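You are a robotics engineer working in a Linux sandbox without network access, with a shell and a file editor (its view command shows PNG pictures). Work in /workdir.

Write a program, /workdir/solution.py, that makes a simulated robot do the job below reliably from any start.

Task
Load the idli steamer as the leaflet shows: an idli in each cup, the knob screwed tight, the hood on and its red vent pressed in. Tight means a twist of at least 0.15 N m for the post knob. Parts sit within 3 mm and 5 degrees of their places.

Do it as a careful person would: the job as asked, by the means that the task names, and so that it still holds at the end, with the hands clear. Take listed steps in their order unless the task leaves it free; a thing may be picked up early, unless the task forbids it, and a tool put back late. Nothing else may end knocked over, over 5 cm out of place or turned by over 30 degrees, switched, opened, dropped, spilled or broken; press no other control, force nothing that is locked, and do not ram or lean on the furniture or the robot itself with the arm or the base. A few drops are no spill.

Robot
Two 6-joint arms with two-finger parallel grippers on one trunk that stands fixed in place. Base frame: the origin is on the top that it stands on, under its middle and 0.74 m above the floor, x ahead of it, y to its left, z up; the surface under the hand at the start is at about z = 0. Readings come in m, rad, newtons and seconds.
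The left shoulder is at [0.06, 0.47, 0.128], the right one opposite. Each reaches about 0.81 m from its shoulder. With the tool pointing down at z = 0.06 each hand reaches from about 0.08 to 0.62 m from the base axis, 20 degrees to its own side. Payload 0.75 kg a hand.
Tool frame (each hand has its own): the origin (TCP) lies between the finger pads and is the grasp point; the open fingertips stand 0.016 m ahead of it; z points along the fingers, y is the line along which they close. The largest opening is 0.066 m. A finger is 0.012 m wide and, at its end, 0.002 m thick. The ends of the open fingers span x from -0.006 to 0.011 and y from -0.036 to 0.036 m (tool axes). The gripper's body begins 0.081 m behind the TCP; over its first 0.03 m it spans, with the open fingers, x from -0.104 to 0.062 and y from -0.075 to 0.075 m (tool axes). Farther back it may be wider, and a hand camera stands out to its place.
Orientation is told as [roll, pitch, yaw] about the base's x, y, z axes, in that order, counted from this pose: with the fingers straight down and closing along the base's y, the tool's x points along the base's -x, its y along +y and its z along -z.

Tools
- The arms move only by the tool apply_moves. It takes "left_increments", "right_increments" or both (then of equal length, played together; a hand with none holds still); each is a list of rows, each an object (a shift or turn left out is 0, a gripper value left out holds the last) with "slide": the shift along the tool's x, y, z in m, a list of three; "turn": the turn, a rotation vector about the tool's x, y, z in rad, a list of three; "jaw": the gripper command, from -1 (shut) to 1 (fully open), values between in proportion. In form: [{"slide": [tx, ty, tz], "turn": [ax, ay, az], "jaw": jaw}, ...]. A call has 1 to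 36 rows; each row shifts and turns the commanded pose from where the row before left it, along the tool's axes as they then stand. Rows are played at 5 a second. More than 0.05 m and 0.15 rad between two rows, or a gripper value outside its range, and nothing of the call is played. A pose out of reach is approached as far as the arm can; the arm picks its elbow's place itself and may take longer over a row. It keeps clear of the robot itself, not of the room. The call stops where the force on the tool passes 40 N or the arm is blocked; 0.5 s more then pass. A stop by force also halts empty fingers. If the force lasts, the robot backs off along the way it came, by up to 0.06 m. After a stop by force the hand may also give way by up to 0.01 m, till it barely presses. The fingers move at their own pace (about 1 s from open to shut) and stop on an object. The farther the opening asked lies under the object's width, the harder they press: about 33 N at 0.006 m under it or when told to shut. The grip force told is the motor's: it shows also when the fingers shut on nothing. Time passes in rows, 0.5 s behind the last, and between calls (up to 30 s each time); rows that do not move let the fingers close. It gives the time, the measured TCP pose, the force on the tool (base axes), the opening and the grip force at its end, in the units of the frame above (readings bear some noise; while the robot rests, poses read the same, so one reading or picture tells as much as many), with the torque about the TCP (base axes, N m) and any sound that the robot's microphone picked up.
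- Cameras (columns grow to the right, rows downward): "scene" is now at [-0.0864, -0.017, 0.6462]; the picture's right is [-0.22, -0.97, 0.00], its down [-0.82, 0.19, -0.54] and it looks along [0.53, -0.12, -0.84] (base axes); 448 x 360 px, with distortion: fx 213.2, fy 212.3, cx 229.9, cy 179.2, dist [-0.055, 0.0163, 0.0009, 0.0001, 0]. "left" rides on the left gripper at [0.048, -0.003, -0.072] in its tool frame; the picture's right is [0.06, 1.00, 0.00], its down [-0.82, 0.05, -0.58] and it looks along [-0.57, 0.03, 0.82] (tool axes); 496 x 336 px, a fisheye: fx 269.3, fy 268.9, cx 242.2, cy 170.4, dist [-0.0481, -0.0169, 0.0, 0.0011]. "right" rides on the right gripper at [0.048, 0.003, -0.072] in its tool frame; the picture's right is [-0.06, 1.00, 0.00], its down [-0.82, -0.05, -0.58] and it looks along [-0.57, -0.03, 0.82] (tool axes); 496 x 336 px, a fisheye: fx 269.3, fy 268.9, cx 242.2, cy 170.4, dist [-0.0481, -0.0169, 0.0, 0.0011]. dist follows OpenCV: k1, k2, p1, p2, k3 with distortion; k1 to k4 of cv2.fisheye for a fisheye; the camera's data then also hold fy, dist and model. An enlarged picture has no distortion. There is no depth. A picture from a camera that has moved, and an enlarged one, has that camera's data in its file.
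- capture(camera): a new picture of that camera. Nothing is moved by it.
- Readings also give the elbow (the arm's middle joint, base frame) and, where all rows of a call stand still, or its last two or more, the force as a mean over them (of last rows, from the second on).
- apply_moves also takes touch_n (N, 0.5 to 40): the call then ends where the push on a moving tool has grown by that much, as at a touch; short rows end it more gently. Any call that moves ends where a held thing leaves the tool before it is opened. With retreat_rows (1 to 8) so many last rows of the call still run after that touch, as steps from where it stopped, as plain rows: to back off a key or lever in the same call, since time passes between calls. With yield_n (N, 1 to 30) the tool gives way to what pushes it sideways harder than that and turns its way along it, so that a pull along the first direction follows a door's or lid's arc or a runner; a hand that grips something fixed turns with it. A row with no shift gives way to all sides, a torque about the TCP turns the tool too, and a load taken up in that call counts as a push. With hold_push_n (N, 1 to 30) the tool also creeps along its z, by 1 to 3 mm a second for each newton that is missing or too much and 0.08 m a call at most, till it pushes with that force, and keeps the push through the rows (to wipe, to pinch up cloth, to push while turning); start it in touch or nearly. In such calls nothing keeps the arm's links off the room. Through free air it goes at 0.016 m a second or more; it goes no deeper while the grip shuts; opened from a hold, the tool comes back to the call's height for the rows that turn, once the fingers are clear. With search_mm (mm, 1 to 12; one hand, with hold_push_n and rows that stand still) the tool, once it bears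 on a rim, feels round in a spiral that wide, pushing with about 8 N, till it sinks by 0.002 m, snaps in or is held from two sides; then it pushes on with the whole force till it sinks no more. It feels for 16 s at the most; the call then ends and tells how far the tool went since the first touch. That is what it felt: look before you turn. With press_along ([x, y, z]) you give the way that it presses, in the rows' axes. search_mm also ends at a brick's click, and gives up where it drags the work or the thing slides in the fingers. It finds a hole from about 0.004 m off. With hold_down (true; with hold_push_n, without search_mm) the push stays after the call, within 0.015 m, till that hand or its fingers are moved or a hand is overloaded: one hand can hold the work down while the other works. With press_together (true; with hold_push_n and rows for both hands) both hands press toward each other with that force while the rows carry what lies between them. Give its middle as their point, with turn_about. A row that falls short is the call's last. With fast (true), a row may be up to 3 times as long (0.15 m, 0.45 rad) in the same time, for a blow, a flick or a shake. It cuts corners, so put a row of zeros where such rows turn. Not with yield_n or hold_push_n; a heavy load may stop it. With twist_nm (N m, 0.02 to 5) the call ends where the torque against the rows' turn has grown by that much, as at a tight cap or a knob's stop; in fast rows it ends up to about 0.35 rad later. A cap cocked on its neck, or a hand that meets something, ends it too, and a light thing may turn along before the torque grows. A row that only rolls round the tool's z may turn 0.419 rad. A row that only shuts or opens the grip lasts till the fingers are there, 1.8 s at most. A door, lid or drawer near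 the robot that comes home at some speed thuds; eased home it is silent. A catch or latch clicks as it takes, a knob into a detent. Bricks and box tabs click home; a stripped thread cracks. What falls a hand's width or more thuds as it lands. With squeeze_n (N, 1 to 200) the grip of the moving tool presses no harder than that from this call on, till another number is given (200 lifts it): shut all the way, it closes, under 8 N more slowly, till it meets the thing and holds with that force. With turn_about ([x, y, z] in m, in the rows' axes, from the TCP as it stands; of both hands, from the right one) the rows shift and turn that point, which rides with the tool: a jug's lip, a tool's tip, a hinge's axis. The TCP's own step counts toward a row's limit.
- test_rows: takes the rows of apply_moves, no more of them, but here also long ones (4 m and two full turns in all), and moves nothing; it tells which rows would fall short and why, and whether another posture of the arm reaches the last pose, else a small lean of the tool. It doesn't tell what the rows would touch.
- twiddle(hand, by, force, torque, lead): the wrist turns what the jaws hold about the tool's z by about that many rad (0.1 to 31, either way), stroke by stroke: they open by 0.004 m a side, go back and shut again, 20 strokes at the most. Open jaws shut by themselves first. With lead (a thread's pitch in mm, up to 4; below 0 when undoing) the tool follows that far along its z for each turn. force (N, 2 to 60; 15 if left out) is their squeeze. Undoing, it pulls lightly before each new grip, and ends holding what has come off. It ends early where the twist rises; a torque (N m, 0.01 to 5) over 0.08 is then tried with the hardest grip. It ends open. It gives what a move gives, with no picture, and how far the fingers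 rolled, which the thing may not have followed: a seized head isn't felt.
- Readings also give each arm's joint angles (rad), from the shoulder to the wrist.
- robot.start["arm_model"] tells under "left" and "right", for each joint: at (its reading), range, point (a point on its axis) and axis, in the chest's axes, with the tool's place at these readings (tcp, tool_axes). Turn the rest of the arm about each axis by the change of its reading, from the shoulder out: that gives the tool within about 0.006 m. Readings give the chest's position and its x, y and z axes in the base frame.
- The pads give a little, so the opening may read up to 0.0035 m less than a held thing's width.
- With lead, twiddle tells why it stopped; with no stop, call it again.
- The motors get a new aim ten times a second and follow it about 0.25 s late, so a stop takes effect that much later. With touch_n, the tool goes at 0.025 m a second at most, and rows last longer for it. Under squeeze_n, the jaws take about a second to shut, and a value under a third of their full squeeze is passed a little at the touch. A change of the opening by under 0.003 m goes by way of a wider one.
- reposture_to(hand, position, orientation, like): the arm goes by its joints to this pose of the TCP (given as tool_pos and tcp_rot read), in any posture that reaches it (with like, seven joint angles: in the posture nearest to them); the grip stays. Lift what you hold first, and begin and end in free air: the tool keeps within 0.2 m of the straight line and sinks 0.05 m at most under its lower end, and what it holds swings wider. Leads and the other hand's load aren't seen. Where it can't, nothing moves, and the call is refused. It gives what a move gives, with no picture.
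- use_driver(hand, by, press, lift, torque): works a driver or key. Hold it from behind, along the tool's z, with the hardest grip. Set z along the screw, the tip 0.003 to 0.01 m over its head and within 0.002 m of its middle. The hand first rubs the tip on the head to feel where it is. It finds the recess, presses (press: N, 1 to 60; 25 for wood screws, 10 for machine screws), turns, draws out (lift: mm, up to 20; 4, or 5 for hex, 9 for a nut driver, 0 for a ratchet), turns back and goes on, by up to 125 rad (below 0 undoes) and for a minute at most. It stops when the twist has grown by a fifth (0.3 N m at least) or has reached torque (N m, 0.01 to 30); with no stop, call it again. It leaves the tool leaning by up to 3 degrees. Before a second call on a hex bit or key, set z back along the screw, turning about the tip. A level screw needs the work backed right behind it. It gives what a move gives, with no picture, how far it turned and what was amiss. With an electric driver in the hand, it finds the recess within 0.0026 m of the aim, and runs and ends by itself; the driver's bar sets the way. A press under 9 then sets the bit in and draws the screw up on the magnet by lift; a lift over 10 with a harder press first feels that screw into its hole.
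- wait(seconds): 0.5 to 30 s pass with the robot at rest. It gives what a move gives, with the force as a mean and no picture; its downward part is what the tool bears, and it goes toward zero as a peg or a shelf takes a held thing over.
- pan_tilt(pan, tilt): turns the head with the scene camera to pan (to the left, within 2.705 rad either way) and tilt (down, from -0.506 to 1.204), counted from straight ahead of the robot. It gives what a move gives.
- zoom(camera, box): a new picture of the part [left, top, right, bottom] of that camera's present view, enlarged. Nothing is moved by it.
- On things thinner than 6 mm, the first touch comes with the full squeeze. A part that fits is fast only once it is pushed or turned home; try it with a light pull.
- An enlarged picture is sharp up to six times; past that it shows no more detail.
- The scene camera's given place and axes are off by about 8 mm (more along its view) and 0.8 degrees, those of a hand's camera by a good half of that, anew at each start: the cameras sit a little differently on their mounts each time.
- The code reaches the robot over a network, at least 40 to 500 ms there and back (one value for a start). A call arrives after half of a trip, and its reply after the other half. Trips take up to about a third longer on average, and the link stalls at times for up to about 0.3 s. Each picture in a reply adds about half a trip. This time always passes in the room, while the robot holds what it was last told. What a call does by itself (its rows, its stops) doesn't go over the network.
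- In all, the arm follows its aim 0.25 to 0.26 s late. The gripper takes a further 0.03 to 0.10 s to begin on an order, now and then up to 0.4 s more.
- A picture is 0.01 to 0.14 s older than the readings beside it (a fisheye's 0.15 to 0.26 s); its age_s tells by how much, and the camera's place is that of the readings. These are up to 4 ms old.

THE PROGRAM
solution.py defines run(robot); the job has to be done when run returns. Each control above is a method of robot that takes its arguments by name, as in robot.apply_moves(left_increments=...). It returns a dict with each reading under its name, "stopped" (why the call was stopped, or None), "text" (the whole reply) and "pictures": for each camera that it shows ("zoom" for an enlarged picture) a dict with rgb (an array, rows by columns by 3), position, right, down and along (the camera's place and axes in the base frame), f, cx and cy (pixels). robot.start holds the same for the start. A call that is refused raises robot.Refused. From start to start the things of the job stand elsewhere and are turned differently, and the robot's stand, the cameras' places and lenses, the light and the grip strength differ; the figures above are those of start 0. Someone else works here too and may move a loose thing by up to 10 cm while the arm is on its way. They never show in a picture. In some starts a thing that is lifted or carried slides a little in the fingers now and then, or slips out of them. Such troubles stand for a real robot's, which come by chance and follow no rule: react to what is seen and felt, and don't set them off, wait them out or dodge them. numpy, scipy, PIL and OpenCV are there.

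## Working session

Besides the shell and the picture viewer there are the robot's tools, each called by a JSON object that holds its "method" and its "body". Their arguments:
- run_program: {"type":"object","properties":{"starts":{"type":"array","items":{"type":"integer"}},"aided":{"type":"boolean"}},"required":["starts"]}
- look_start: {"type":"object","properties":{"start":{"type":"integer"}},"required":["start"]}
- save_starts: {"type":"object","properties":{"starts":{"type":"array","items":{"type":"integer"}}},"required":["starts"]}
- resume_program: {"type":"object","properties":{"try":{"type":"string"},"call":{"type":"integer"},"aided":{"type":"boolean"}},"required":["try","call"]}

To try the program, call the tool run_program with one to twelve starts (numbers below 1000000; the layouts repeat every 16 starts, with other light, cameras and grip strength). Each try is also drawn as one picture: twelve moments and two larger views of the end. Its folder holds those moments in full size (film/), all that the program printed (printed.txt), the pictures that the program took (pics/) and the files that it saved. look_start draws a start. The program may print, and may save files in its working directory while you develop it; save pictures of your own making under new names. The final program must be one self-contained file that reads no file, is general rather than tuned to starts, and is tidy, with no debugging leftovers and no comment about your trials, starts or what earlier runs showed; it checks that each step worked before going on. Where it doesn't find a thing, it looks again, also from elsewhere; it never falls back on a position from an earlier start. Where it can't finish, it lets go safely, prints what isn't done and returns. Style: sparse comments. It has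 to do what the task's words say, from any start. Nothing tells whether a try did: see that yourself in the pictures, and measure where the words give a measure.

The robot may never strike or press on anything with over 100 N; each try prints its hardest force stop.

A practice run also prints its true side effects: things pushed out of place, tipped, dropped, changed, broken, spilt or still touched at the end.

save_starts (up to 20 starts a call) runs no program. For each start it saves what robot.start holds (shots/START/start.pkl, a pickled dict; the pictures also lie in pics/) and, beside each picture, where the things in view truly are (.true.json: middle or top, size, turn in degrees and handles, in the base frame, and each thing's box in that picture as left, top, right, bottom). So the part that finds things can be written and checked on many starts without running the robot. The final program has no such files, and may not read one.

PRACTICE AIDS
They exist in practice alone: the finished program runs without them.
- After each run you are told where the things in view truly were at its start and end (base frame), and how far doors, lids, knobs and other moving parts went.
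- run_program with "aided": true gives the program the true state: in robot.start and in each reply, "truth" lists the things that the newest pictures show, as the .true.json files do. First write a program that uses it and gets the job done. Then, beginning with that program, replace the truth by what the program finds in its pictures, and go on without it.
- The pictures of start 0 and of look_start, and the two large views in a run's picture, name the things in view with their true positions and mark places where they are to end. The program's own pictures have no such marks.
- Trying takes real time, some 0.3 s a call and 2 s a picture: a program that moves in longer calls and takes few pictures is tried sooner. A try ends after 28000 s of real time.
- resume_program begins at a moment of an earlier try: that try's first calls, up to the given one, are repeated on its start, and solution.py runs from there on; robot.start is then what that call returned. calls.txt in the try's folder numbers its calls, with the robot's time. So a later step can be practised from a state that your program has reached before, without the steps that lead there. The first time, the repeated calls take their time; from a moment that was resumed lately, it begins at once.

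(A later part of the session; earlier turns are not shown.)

```bash
cd /workdir; wc -l src/*.py; ls runs/034_start1030; cat dev/lg; dev/lg 034 1030 . 400 170 | head -300
```

```text
   133 src/dbg.py
   131 src/p1_geom.py
   141 src/p2_shapes.py
   217 src/p3_vision.py
   169 src/p4_arm.py
   140 src/p5_plan.py
   377 src/p6_job.py
   284 src/p7_work.py
   416 src/p8_steps.py
  2008 total
calls.txt
dbg.txt
film
film.png
fits
pics
printed.txt
rec.pkl
snap
solution.py
#!/bin/bash
# lg run start pattern [lines]
awk -v p="$3" '$0~p{f=1} f' /workdir/runs/$1_start$2/dbg.txt | grep -v -E "f[0-9]*_look_at_load|> (release|bring|thread|inspect)|None [a-z]* joints allow[^|]*$" | cut -c1-${5:-170} | head -${4:-40}
   0.0  snapshot 0
   0.0  > calibrate
   5.7   go left at [300. 420. 300.] yaw -0 tilt -0 off [-0.9  3.2  4.4]
  10.2   go right at [ 300. -470.  300.] yaw -0 tilt -0 off [-0.1 -0.2 -1.4]
  10.2   > survey
  11.5      detect dish 1 of 1 [(array([332. , -99.3]), np.float64(0.85))]
  18.2    go left at [390.9 276.7 135.5] yaw -30 tilt 20 off [-3.  -7.   2.1]
  21.5    go left at [256.5 225.  145.2] yaw -5 tilt -0 off [ 2.   0.3 -0.7]
  27.2    go left at [255.1 299.6 119.3] yaw -86 tilt 35 off [-1.6 -1.1 -0.2]
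  32.9    go left at [178.9 107.4 119.3] yaw -36 tilt 35 off [-0.5 -1.3  4.5]
  38.1    go left at [245.   80.2 144.1] yaw -106 tilt 5 off [-1.1 -2.7 -0.1]
  43.9    go left at [300. 420. 300.] yaw -0 tilt -0 off [ 0.1  1.9 -2. ]
  43.9   tour gain [ 91.7  94.6 101.9] head [ 99.3 104.2 116.8]
  48.8    go right at [182.5  12.7 119.3] yaw 41 tilt 35 off [-0.  -1.5 -2.8]
  52.5    go right at [237.1 147.7 119.3] yaw 74 tilt 35 off [-0.5  0.6 -1.4]
  55.9    go right at [242.7  32.9 142.1] yaw 107 tilt 10 off [-0.2  1.6 -5. ]
  60.8    go right at [ 330.  -175.7  125.5] yaw 94 tilt 30 off [-1.3 -0.6  6.4]
  65.0    go right at [ 312.3 -129.1  202.9] yaw 53 tilt -0 off [ 1.1 -0.  -0.5]
  69.3    go right at [ 282.6 -104.1  178.1] yaw -7 tilt 10 off [-1.1  0.2 -0.3]
  73.0    go right at [ 254.4 -149.1  112.5] yaw 28 tilt 40 off [ 0.7  0.  -0. ]
  80.8    go right at [ 305.1 -103.1  202.9] yaw 163 tilt -15 off [-0.2  0.4  0.5]
  88.4    go right at [ 300. -470.  300.] yaw -0 tilt -0 off [ 0.5  0.1 -1.3]
  88.4   tour gain [91.8 95.6 97.8] head [ 99.3 104.2 116.8]
  88.4   > survey
  88.4      detect dish 1 of 1 [(array([ 328.3, -110.2]), np.float64(0.88))]
  88.4  snapshot 46
  88.4  > stack_mould
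  95.5    go right at [ 322.  -116.6  199.3] yaw 53 tilt -5 off [-0.   0.7  0.3]
  95.5    f001_sight green share 0.80/0.77 n 289 at [ 326.5 -109.6   -0.5] moved [-0.4  0.4 -0.5] lean 0.1 turned -0.0
  95.5    f002_sight green share 0.80/0.77 n 289 at [ 326.5 -109.6   -0.5] moved [ 0.1  1.1 -0.5] lean 0.1 turned -0.0
  95.5    f003_sight green share 0.81/0.79 n 289 at [ 326.5 -109.6   -0.6] moved [ 0. -0. -0.] lean 0.1 turned -0.0
  95.5     steamer [ 326.4 -109.6   -0.6] yaw 11.6 top askew [] true [([0.325, -0.11, 0.079], -90.0)] []
  95.5   > draw_steamer
  97.4   go right at [ 330.8 -103.6  188.2] yaw 54 tilt 5 off [ 0.2  1.  -4.8]
 102.4   go right at [ 319.9 -111.1  188.3] yaw 14 tilt 20 off [-0.4  0.1  0.3]
 107.5   go right at [ 311.7 -129.5  182.8] yaw 54 tilt 40 off [-0.5 -0.5  1.9]
 112.5   go right at [ 326.8 -116.3  188.3] yaw 94 tilt 20 off [ 0.2 -0.6  2.6]
 117.7    go right at [ 321.5 -116.2  199.2] yaw 54 tilt -5 off [0.9 0.9 0.5]
 117.7    f004_sight green share 0.96/0.94 n 292 at [ 326.2 -109.2   -0.2] moved [-0.2  0.4  0.4] lean 0.1 turned -0.0
 117.7    f005_sight green share 0.96/0.94 n 293 at [ 326.2 -109.2   -0.2] moved [-0.1  0.  -0. ] lean 0.1 turned -0.0
 117.7     steamer [ 326.3 -109.2   -0.2] yaw 30.3 top askew [] true [([0.325, -0.11, 0.079], -90.0)] []
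 117.7   > take right mould[238.  60.   0.]  
 122.2    go right at [244.3   8.4 105.5] yaw 97 tilt 35 off [ 1.3 -2.1 -2. ]
 122.2    f006_sight orange share 0.96/0.95 n 191 at [237.4  60.6   0. ] moved [ 1.  -0.7  0. ] lean 0.1 turned 0.0
 133.7    look_at_load slid 0.5 middle in tool [0.2 0.  5.7] rot [-34.9  -0.6] F [ 0.3  0.5 -2.9] w 27.5
 139.7   go right at [ 326.6 -112.3  207.2] yaw 98 tilt 35 off [-1.9  2.5  6.8]
 139.7   look_at_load slid 0.2 middle in tool [0.3 0.  5.7] rot [-34.8  -0.7] F [1. 1. 1.] w 27.5
 147.9     look_at_load slid 0.1 middle in tool [0.3 0.  5.6] rot [-34.8  -0.6] F [-0.5  0.3 -1.5] w 27.5
 147.9    aim off [0.1 0.2 0.4] [ 0.4 -0.  -0.3] F [-0.5  0.3 -1.5] w 27.5
 151.0    lower to 144.4 off [-0.2 -0.1  0.4] [ 0.6  0.1 -0.4] F [-0.3  0.9  2. ] w 27.5
 155.8   lower to 17.6 off [0.5 0.3 2.6] [ 0.7  0.  -0.4] F [-0.6 -4.   9.7] w 27.5
 159.4   f058_sight orange share 0.96/0.95 n 159 at [ 326.8 -109.2   20.8] moved [0.5 0.  1.2] lean 0.3 turned -0.5
 159.4  snapshot 83
 159.4  > fill_cup
 159.4   > draw_steamer
 159.4   > take right idli[ 474. -109.    0.]  
 167.0    go right at [ 465.3 -115.5   75.4] yaw 40 tilt 10 off [-0.6  0.6  2.1]
 167.0    f059_sight white share 0.98/0.98 n 87 at [ 473.5 -109.2    0.5] moved [-0.2  0.8  0.5] lean 0.7 turned -0.0
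 175.7    look_at_load slid 1.5 middle in tool [ 0.2  0.2 11.2] rot [-11.6   0. ] F [ 1.   1.3 -4. ] w 51.4
 184.3      ## apply_moves stopped in row 36 (right hand): the held thing left the tool; the commanded pose is now the measured one heard: thud|stopped in row 36 (right h
 184.3    !! TROUBLE the right arm was stopped: stopped in row 36 (right hand): the held thing left the tool; the commanded pose is now the measured one
 184.3  snapshot 92
 184.3  > recover
 185.6   snapshot 93
 185.6   > put_aside right
 185.6    !! TROUBLE the idli is not in the fingers
 187.4   > survey
 195.1    go right at [ 300. -470.  300.] yaw -0 tilt -0 off [-2.3 -2.9 -3.7]
 195.1      detect dish 1 of 1 [(array([ 328.6, -110.4]), np.float64(0.95))]
 195.1  snapshot 101
 195.1  > fill_cup
 195.1   > draw_steamer
 195.1   > take right idli[ 394. -258.    0.]  
 203.6    go right at [ 385.  -263.5   75.4] yaw 30 tilt 10 off [-0.7  7.4  1.3]
 203.6    f061_sight white share 0.51/0.31 n 88 at [ 395.1 -269.8   -0.5] moved [-0.3 -1.4 -0.5] lean 0.4 turned -0.0
 203.6    f062_sight white share 0.56/0.31 n 77 at [ 366.6 -240.2   -0.1] moved [-0.2 -0.1 -0.1] lean 0.3 turned -0.0
 203.6    f063_sight white share 0.49/0.37 n 87 at [ 394.6 -258.1   -1.8] moved [ 0.2  0.  -1.8] lean 0.7 turned -0.0
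 203.6    f064_sight white share 0.28/0.16 n 87 at [ 402.7 -257.5    0.2] moved [1.4 0.6 0.2] lean 0.2 turned 0.0
 203.6    f065_sight white share 0.41/0.28 n 88 at [ 393.9 -254.2   -1. ] moved [-2.7 -2.8 -1. ] lean 0.2 turned -0.0
 203.6    f066_sight white share 0.49/0.27 n 89 at [ 388.9 -254.4    0.8] moved [ 0.2 -0.4  0.8] lean 0.4 turned 0.0
 203.6    f067_sight white share 0.60/0.37 n 89 at [ 388.7 -261.6   -0.4] moved [-0.   0.6 -0.4] lean 0.0 turned -0.0
 203.6    f068_sight white share 0.53/0.31 n 88 at [ 395.4 -262.1    0.7] moved [-1.1  2.6  0.7] lean 0.3 turned 0.0
 203.6    !! TROUBLE the idli is not where it was
 203.6  snapshot 103
 203.6  > recover
 206.4   > survey
 210.1    go right at [ 300. -470.  300.] yaw -0 tilt -0 off [-2.1 -2.  -2.1]
 210.1      detect dish 1 of 1 [(array([ 328.5, -110.4]), np.float64(0.94))]
 210.1  snapshot 112
 210.1  > fill_cup
 210.1   > draw_steamer
 210.1   > take right idli[ 459. -258.    0.]  
 218.8    go right at [ 449.7 -262.6   75.4] yaw 27 tilt 10 off [0.6 8.3 2.4]
 218.8    f069_sight white share 0.94/0.94 n 88 at [ 459.4 -258.3    1. ] moved [-0.1  0.8  1. ] lean 0.8 turned -0.0
 227.2    look_at_load slid 1.2 middle in tool [ 0.9  0.2 11.1] rot [-11.5  -0.5] F [ 0.1 -0.1 -4.4] w 52.1
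 238.5   go right at [351.2 -69.1  86. ] yaw -165 tilt 11 off [ 3.9 -0.2  5.6]
 238.5   look_at_load slid 0.4 middle in tool [ 0.9  0.2 10.9] rot [-11.8  -0.5] F [ 1.7 -0.2  0.9] w 52.1
 238.5   f072_sight orange share 0.95/0.95 n 78 at [ 325.3 -110.4   21.3] moved [-1.5 -1.2  0.5] lean 2.6 turned 0.3
 250.2    look_at_load slid 15.8 middle in tool [-0.8  0.1 -3.6] rot [-9.2 -0.6] F [ 4.8  4.1 19.4] w 48.4
 252.0      ## apply_moves stopped in row 3 (right hand): the force on the tool passed its limit at 43 N (the readings are from after the stop); the commanded pose is now
 253.1      ## apply_moves None stops so far: 1, the hardest at 43 N
 254.2      ## apply_moves None stops so far: 1, the hardest at 43 N
 255.3      ## apply_moves None stops so far: 1, the hardest at 43 N
 256.3      ## apply_moves None stops so far: 1, the hardest at 43 N
 257.4      ## apply_moves None stops so far: 1, the hardest at 43 N
 259.0      ## apply_moves stopped in row 2 (right hand): the force on the tool passed its limit at 40 N (the readings are from after the stop); the commanded pose is now
 259.0    look_at_load slid 4.2 middle in tool [-0.5  0.1 -5. ] rot [-3.1 -0. ] F [-1.5 -2.1  2.5] w 48.4
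 260.6      ## apply_moves None stops so far: 2, the hardest at 43 N
 261.7      ## apply_moves None stops so far: 2, the hardest at 43 N
 262.8      ## apply_moves stopped in row 2 (right hand): the force on the tool passed its limit at 42 N (the readings are from after the stop); the commanded pose is now
 262.8    look_at_load slid 1.4 middle in tool [-0.2  0.1 -5.6] rot [-1.5  0. ] F [-1.1 -1.4  2.5] w 48.3
 262.8   aim off [ 4.6  3.  19.7] [ 1.5  0.4 -0.6] F [-1.1 -1.4  2.5] w 48.3
 264.4     ## apply_moves None stops so far: 3, the hardest at 43 N
 266.5     ## apply_moves None stops so far: 3, the hardest at 43 N
 266.5   f081_sight orange share 0.78/0.75 n 148 at [ 325.6 -108.9   21.1] moved [ 0.3  1.5 -0.2] lean 2.9 turned -0.4
 266.5   f082_sight white share 0.63/0.49 n 88 at [349.6 -70.1  22.2] moved [2.2 1.7 0.4] lean 0.7 turned -0.0
 266.5  snapshot 149
 266.5  > fill_cup
 266.5   > draw_steamer
 266.5   > take right idli[ 445. -350.    0.]  
 276.5       ## apply_moves None stops so far: 3, the hardest at 43 N
 277.6       ## apply_moves None stops so far: 3, the hardest at 43 N
 277.6    go right at [ 427.  -361.6   72.6] yaw 34 tilt 20 off [-0.1  0.8  3.7]
 277.6    f083_sight white share 0.67/0.67 n 86 at [ 443.8 -351.1    1.2] moved [-0.9 -3.1  1.2] lean 3.7 turned 0.0
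 277.6    f084_sight white share 0.67/0.67 n 86 at [ 443.8 -351.1    1.2] moved [-0.8 -1.3  1.2] lean 3.7 turned 0.0
 277.6    f085_sight white share 0.69/0.69 n 86 at [ 443.8 -351.1    1.2] moved [-7.8 -1.3  1.2] lean 3.7 turned 0.0
 277.6    f086_sight white share 0.70/0.70 n 86 at [ 443.7 -351.1    1.3] moved [-3.  -7.9  1.3] lean 3.9 turned 0.0
 277.6    f087_sight white share 0.43/0.34 n 87 at [ 440.6 -348.9    1.2] moved [ 1.8 -3.2  1.2] lean 1.3 turned -0.0
 277.6    f088_sight white share 0.67/0.67 n 86 at [ 443.8 -351.1    1.2] moved [4.9 2.8 1.2] lean 3.6 turned 0.0
 277.6    f089_sight white share 0.67/0.67 n 86 at [ 443.8 -351.1    1.2] moved [-2.9  5.3  1.2] lean 3.6 turned 0.0
 277.6    f090_sight white share 0.95/0.95 n 88 at [ 442.8 -351.3    2.9] moved [-1.  -0.2  1.7] lean 8.1 turned 0.0
 279.4      ## apply_moves None stops so far: 3, the hardest at 43 N
 281.5      ## apply_moves None stops so far: 3, the hardest at 43 N
 282.8      ## apply_moves None stops so far: 3, the hardest at 43 N
 283.9      ## apply_moves None stops so far: 3, the hardest at 43 N
 285.7      ## apply_moves None stops so far: 3, the hardest at 43 N
 287.4      ## apply_moves None stops so far: 3, the hardest at 43 N
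 287.4    look_at_load slid 1.0 middle in tool [-0.   0.2 11.9] rot [-20.9  -0. ] F [ 0.6  0.8 -3.6] w 51.8
 294.0      ## apply_moves None stops so far: 3, the hardest at 43 N
 294.0   go right at [ 347.9 -155.1   86.3] yaw 60 tilt 21 off [-1.5  1.4  7.5]
 294.0   look_at_load slid 0.1 middle in tool [-0.   0.2 11.9] rot [-20.8  -0.1] F [-0.6  0.4  1.4] w 51.8
 294.0   f093_sight orange share 0.98/0.98 n 59 at [ 325.4 -109.2   21.4] moved [-0.1 -0.3  0.3] lean 3.1 turned 0.3
 296.7     ## apply_moves None stops so far: 3, the hardest at 43 N
 297.5      ## apply_moves None stops so far: 3, the hardest at 43 N
 297.5    look_at_load slid 0.1 middle in tool [-0.   0.1 11.8] rot [-21.  -0.] F [ 0.  -0.5  1.2] w 51.8
 297.5   aim off [-0.2  0.5 -0.1] [-0.1 -0.  -0.2] F [ 0.  -0.5  1.2] w 51.8
 299.1     ## apply_moves None stops so far: 3, the hardest at 43 N
 301.2     ## apply_moves None stops so far: 3, the hardest at 43 N
 301.2   f095_sight orange share 0.88/0.87 n 104 at [ 325.4 -109.9   21.2] moved [ 0.  -0.7 -0.2] lean 2.7 turned -0.6
 301.2   f096_sight white share 0.94/0.94 n 86 at [ 347.3 -146.1   23.8] moved [0.7 1.1 0. ] lean 3.0 turned 0.0
 301.2  snapshot 168
 301.2  > fill_cup
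 301.2   > draw_steamer
 301.2   > take right idli[ 399. -447.    0.]  
 306.4       ## apply_moves None stops so far: 3, the hardest at 43 N
 306.4    go right at [ 383.4 -448.7   74.2] yaw 7 tilt 15 off [-0.3  1.8 -0.1]
 306.4    f097_sight white share 0.89/0.88 n 76 at [ 392.1 -442.5    4.6] moved [-3.3 -0.   4.6] lean 1.8 turned -0.0
 308.0      ## apply_moves None stops so far: 3, the hardest at 43 N
 309.7      ## apply_moves None stops so far: 3, the hardest at 43 N
 311.0      ## apply_moves None stops so far: 3, the hardest at 43 N
 312.8      ## apply_moves None stops so far: 3, the hardest at 43 N
 314.5      ## apply_moves None stops so far: 3, the hardest at 43 N
 314.5    look_at_load slid 1.3 middle in tool [-0.6  0.2 11.3] rot [-16.3  -0.7] F [-0.3  0.4 -3.4] w 51.7
 320.4      ## apply_moves None stops so far: 3, the hardest at 43 N
 320.4   go right at [ 274.4 -112.3   87.6] yaw 52 tilt 16 off [ 5.7 -1.2  5.3]
 320.4   look_at_load slid 0.9 middle in tool [-0.4  0.2 10.8] rot [-17.2  -0.9] F [0.3 0.4 1.7] w 51.7
 320.4   f100_sight orange share 1.00/1.00 n 27 at [ 325.3 -109.1   21.3] moved [-0.1  0.8  0.1] lean 2.8 turned 0.1
 322.8     ## apply_moves None stops so far: 3, the hardest at 43 N
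 323.7      ## apply_moves None stops so far: 3, the hardest at 43 N
 324.8      ## apply_moves None stops so far: 3, the hardest at 43 N
 325.9      ## apply_moves None stops so far: 3, the hardest at 43 N
 326.9      ## apply_moves None stops so far: 3, the hardest at 43 N
 326.9    look_at_load slid 0.1 middle in tool [-0.4  0.1 10.8] rot [-17.1  -1. ] F [ 1.2  2.3 -0.1] w 51.7
 326.9   aim off [-0.3  0.6 -0.1] [ 0.3 -0.3  0.4] F [ 1.2  2.3 -0.1] w 51.7
 328.5     ## apply_moves None stops so far: 3, the hardest at 43 N
 330.6     ## apply_moves None stops so far: 3, the hardest at 43 N
 330.6   f102_sight orange share 0.89/0.89 n 99 at [ 325.5 -109.7   20.5] moved [ 0.2 -0.6 -0.8] lean 0.3 turned 0.6
 330.6   f103_sight white share 0.76/0.76 n 88 at [ 282.8 -107.7   22.7] moved [ 0.2  2.  -0.4] lean 0.8 turned -0.0
 330.6   f104_sight white share 0.89/0.89 n 87 at [ 283.1 -107.4   22.8] moved [0.3 0.3 0. ] lean 3.4 turned -0.0
 330.6  snapshot 188
 330.6  > check_tier
 334.3       ## apply_moves None stops so far: 3, the hardest at 43 N
 334.3    go right at [ 323.  -113.1  199.6] yaw 54 tilt -5 off [-2.2  0.1  2.9]
 334.3    f105_sight orange share 0.85/0.85 n 252 at [ 326.  -108.9   21.2] moved [0.5 0.8 0.6] lean 0.1 turned 0.1
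 334.3    f106_sight orange share 0.85/0.85 n 252 at [ 326.  -108.9   21.2] moved [-0.6 -0.3  0.6] lean 0.1 turned 0.1
 334.3    f107_sight green share 0.83/0.83 n 218 at [ 327.1 -108.6   -0.2] moved [ 1.2  0.3 -1.6] lean 0.1 turned 0.0
 334.3     steamer [ 327.1 -108.6   -0.2] yaw 30.3 top askew [-0.2] true [([0.325, -0.109, 0.079], -90.0)] [(1.0, 0)]
 334.3   f108_sight white share 0.99/0.99 n 79 at [ 348.6 -145.    22.4] moved [-0.   0.7  0.1] lean 2.6 turned -0.0
 334.3   f109_sight white share 0.79/0.61 n 77 at [349.3 -70.   24.4] moved [0.8 1.4 2.2] lean 3.5 turned 0.0
 334.3   f110_sight white share 0.79/0.61 n 77 at [349.3 -70.1  24.9] moved [-0.  -0.1  0.6] lean 3.8 turned 0.0
 334.3   f111_sight white share 1.00/1.00 n 79 at [ 283.  -106.7   22. ] moved [-1.2  2.  -0.1] lean 2.9 turned 0.0
 334.3  snapshot 190
 334.3  > stack_mould
 334.3   > survey
 339.4       ## apply_moves None stops so far: 3, the hardest at 43 N
 339.4    go right at [ 300. -470.  300.] yaw -0 tilt -0 off [-1.6 -1.3 -1.9]
 339.4      detect dish 1 of 1 [(array([ 329.5, -109.6]), np.float64(0.93))]
 346.5       ## apply_moves None stops so far: 3, the hardest at 43 N
 346.5    go right at [ 324.5 -112.2  199.6] yaw 54 tilt -5 off [-3.3  4.1  2.2]
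 346.5    f112_sight orange share 0.84/0.84 n 242 at [ 325.9 -108.6   20.9] moved [-1.2  0.   1.3] lean 0.1 turned 0.0
 346.5    f113_sight orange share 0.84/0.84 n 242 at [ 325.9 -108.6   20.9] moved [5.4 1.8 1.3] lean 0.1 turned 0.0
 346.5    f114_sight green share 0.81/0.81 n 218 at [ 327.  -108.4   -0.4] moved [ 1.1  0.2 -1.5] lean 0.0 turned -0.0
 346.5     steamer [ 327.  -108.3   -0.4] yaw 30.3 top askew [-0.1] true [([0.325, -0.109, 0.079], -90.0)] [(1.0, 0)]
 346.5   > take right mould[259. 219.   0.]  
 350.9       ## apply_moves None stops so far: 3, the hardest at 43 N
 350.9    go right at [221.2 160.9  89.5] yaw 57 tilt 50 off [-0.3  0.2 -0.7]
 350.9    f115_sight orange share 1.00/1.00 n 170 at [259.3 220.5   0.8] moved [-3.4 -2.8  0.8] lean 0.4 turned -0.5
 353.2      ## apply_moves None stops so far: 3, the hardest at 43 N
 356.1      ## apply_moves None stops so far: 3, the hardest at 43 N
 357.4      ## apply_moves None stops so far: 3, the hardest at 43 N
 358.8      ## apply_moves None stops so far: 3, the hardest at 43 N
 360.5      ## apply_moves None stops so far: 3, the hardest at 43 N
 360.5    look_at_load slid 0.7 middle in tool [ 0.6 -0.   6.4] rot [-50.1  -0.1] F [ 0.7  0.4 -3.8] w 27.6
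 369.4      ## apply_moves None stops so far: 3, the hardest at 43 N
 369.4   go right at [ 330.5 -111.1  206.7] yaw 142 tilt 50 off [-2.1 -0.3  9.5]
 369.4   look_at_load slid 0.3 middle in tool [ 0.8 -0.1  6.3] rot [-50.1  -0.1] F [0.3 0.4 1.7] w 27.6
 372.4       ## apply_moves None stops so far: 3, the hardest at 43 N
 373.5       ## apply_moves None stops so far: 3, the hardest at 43 N
 374.6       ## apply_moves None stops so far: 3, the hardest at 43 N
 374.6     look_at_load slid 0.1 middle in tool [ 0.8 -0.1  6.2] rot [-50.   -0.1] F [ 2.5  1.9 -0.6] w 27.6
 374.6    aim off [ 0.2 -0.1 -0.4] [ 0.   0.3 -0.4] F [ 2.5  1.9 -0.6] w 27.6
 377.6       ## apply_moves None stops so far: 3, the hardest at 43 N
 377.6    lower to 144.2 off [ 0.1 -0.1  1.7] [0.1 0.1 0.2] F [0.9 0.  1.5] w 27.6
 381.3      ## apply_moves None stops so far: 3, the hardest at 43 N
 381.3   lower to 59.4 off [1.2 0.5 7.1] [0.4 0.2 0.1] F [-1.2 -4.4  7.4] w 27.2
 383.0      ## apply_moves None stops so far: 3, the hardest at 43 N
 383.0   lower to 49.4 off [ 1.4  0.6 14.3] [ 1.4 -0.   0.4] F [-3.9 -8.2 16.9] w 27.4
 384.2     ## apply_moves None stops so far: 3, the hardest at 43 N
 386.9     ## apply_moves None stops so far: 3, the hardest at 43 N
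 386.9   f167_sight orange share 0.92/0.92 n 171 at [ 328.7 -107.4   64.4] moved [1.7 0.9 3. ] lean 2.8 turned -0.2
 386.9  snapshot 220
 386.9  > fill_cup
 386.9   > draw_steamer
 386.9   > take right idli[ 313. -279.    0.]  
 393.9       ## apply_moves None stops so far: 3, the hardest at 43 N
 393.9    go right at [ 308.4 -282.    76.1] yaw 38 tilt 5 off [-0.5  0.4 -0.1]
 393.9    f168_sight white share 0.92/0.90 n 83 at [ 308.4 -276.6    4.3] moved [-2.  -0.6  4.3] lean 3.0 turned -0.0
 395.7      ## apply_moves None stops so far: 3, the hardest at 43 N
 397.4      ## apply_moves None stops so far: 3, the hardest at 43 N
 398.7      ## apply_moves None stops so far: 3, the hardest at 43 N
 400.4      ## apply_moves None stops so far: 3, the hardest at 43 N
 402.0      ## apply_moves None stops so far: 3, the hardest at 43 N
 402.0    look_at_load slid 1.7 middle in tool [-1.2  0.3 10.3] rot [-8.1 -0.4] F [ 1.2  0.5 -3.5] w 51.3
 408.4      ## apply_moves None stops so far: 3, the hardest at 43 N
 408.4   go right at [ 353.  -152.5  128.9] yaw 83 tilt 8 off [-0.3 -0.5  1.1]
 408.4   look_at_load slid 0.3 middle in tool [-1.2  0.2 10.1] rot [-8.3 -0.5] F [ 0.2 -0.1  1. ] w 51.3
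 408.4   f171_sight orange share 0.97/0.95 n 90 at [ 328.3 -107.1   64.7] moved [-0.3  0.3  0.4] lean 2.8 turned -0.1
 410.7     ## apply_moves None stops so far: 3, the hardest at 43 N
 411.6      ## apply_moves None stops so far: 3, the hardest at 43 N
 412.7      ## apply_moves None stops so far: 3, the hardest at 43 N
 413.7      ## apply_moves None stops so far: 3, the hardest at 43 N
 413.7    look_at_load slid 0.3 middle in tool [-1.1  0.2 10. ] rot [-8.6 -0.5] F [-0.7  1.5 -0.4] w 51.3
 413.7   aim off [-0.4 -0.3 -0.2] [-0.3  0.3 -0.4] F [-0.7  1.5 -0.4] w 51.3
 415.3     ## apply_moves None stops so far: 3, the hardest at 43 N
 417.4     ## apply_moves None stops so far: 3, the hardest at 43 N
 417.4   f173_sight orange share 0.97/0.95 n 142 at [ 328.4 -107.3   64.9] moved [ 0.1 -0.2  0.2] lean 2.9 turned 0.0
 417.4   f174_sight white share 1.00/1.00 n 87 at [ 349.6 -144.8   66.2] moved [-0.3 -0.3  0.3] lean 1.6 turned 0.0
 417.4  snapshot 239
 417.4  > fill_cup
 417.4   > draw_steamer
 417.4   > take right idli[  87. -163.    0.]  
 422.3       ## apply_moves None stops so far: 3, the hardest at 43 N
 422.3    go right at [  88.1 -152.5   75.4] yaw 84 tilt -10 off [1.6 0.1 1.2]
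 422.3    f175_sight white share 1.00/1.00 n 79 at [  85.4 -161.5    0. ] moved [0.6 1.5 0. ] lean 1.0 turned 0.0
 423.7      ## apply_moves None stops so far: 3, the hardest at 43 N
 425.8      ## apply_moves None stops so far: 3, the hardest at 43 N
 427.1      ## apply_moves None stops so far: 3, the hardest at 43 N
 428.1      ## apply_moves None stops so far: 3, the hardest at 43 N
 429.2      ## apply_moves None stops so far: 3, the hardest at 43 N
 430.3      ## apply_moves None stops so far: 3, the hardest at 43 N
 432.2      ## apply_moves None stops so far: 3, the hardest at 43 N
 433.9      ## apply_moves None stops so far: 3, the hardest at 43 N
 433.9    look_at_load slid 0.7 middle in tool [-0.9  0.2 12.6] rot [11.1 -0.2] F [ 0.5  0.2 -2.9] w 51.4
 441.2      ## apply_moves None stops so far: 3, the hardest at 43 N
 441.2   go right at [353.2 -63.6 133.4] yaw 82 tilt -11 off [-1.3 -0.1 -5.2]
 441.2   look_at_load slid 0.3 middle in tool [-0.9  0.2 12.7] rot [11.5 -0.4] F [4.6 7.3 0.3] w 51.4
 441.2   f178_sight orange share 0.91/0.91 n 137 at [ 328.2 -106.7   65. ] moved [-0.3  0.6  0. ] lean 3.0 turned 0.2
 443.1     ## apply_moves None stops so far: 3, the hardest at 43 N
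 444.0      ## apply_moves None stops so far: 3, the hardest at 43 N
 445.1      ## apply_moves None stops so far: 3, the hardest at 43 N
 446.1      ## apply_moves None stops so far: 3, the hardest at 43 N
 446.1    look_at_load slid 0.2 middle in tool [-0.9  0.2 12.6] rot [11.3 -0.3] F [ 0.3  0.6 -1.5] w 51.4
 446.1   aim off [-0.7  0.3 -0.3] [0.3 0.2 0.1] F [ 0.3  0.6 -1.5] w 51.4
 447.7     ## apply_moves None stops so far: 3, the hardest at 43 N
 449.8     ## apply_moves None stops so far: 3, the hardest at 43 N
 449.8   f180_sight orange share 0.84/0.84 n 160 at [ 328.5 -107.    65.1] moved [ 0.3 -0.4  0.1] lean 2.8 turned -0.1
 449.8   f181_sight white share 0.99/0.99 n 79 at [348.8 -69.8  69.1] moved [-1.   0.2 -0.5] lean 0.6 turned -0.0
 449.8  snapshot 261
 449.8  > fill_cup
 449.8   > draw_steamer
 449.8   > take right idli[ 350. -467.    0.]  
 457.6       ## apply_moves None stops so far: 3, the hardest at 43 N
 457.6    go right at [ 349.6 -467.3   76.3] yaw -22 tilt -0 off [ 1.2  1.  -0.1]
 457.6    f182_sight white share 0.47/0.21 n 79 at [ 373.1 -455.4   -0.3] moved [ 0.5  0.2 -0.3] lean 0.0 turned 0.0
 457.6    f183_sight white share 0.30/0.24 n 79 at [ 326.8 -454.3    0. ] moved [2.2 0.6 0. ] lean 0.1 turned -0.0
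 457.6    f184_sight white share 0.37/0.25 n 78 at [ 344.1 -492.7   -0.6] moved [ 0.9 -1.2 -0.6] lean 0.1 turned 0.0
 457.6    f185_sight white share 0.33/0.23 n 89 at [ 348.5 -469.8   -0.3] moved [-1.1 -2.5 -0.3] lean 0.3 turned 0.0
 457.6    f186_sight white share 0.34/0.27 n 89 at [ 355.8 -468.6    0.6] moved [-0.8 -1.3  0.6] lean 0.6 turned -0.0
 457.6    f187_sight white share 0.28/0.22 n 89 at [ 350.  -461.     0.2] moved [-1.8 -0.4  0.2] lean 0.2 turned -0.0
 457.6    f188_sight white share 0.43/0.31 n 79 at [ 345.3 -465.8    0.1] moved [ 1.3 -2.6  0.1] lean 0.4 turned 0.0
```

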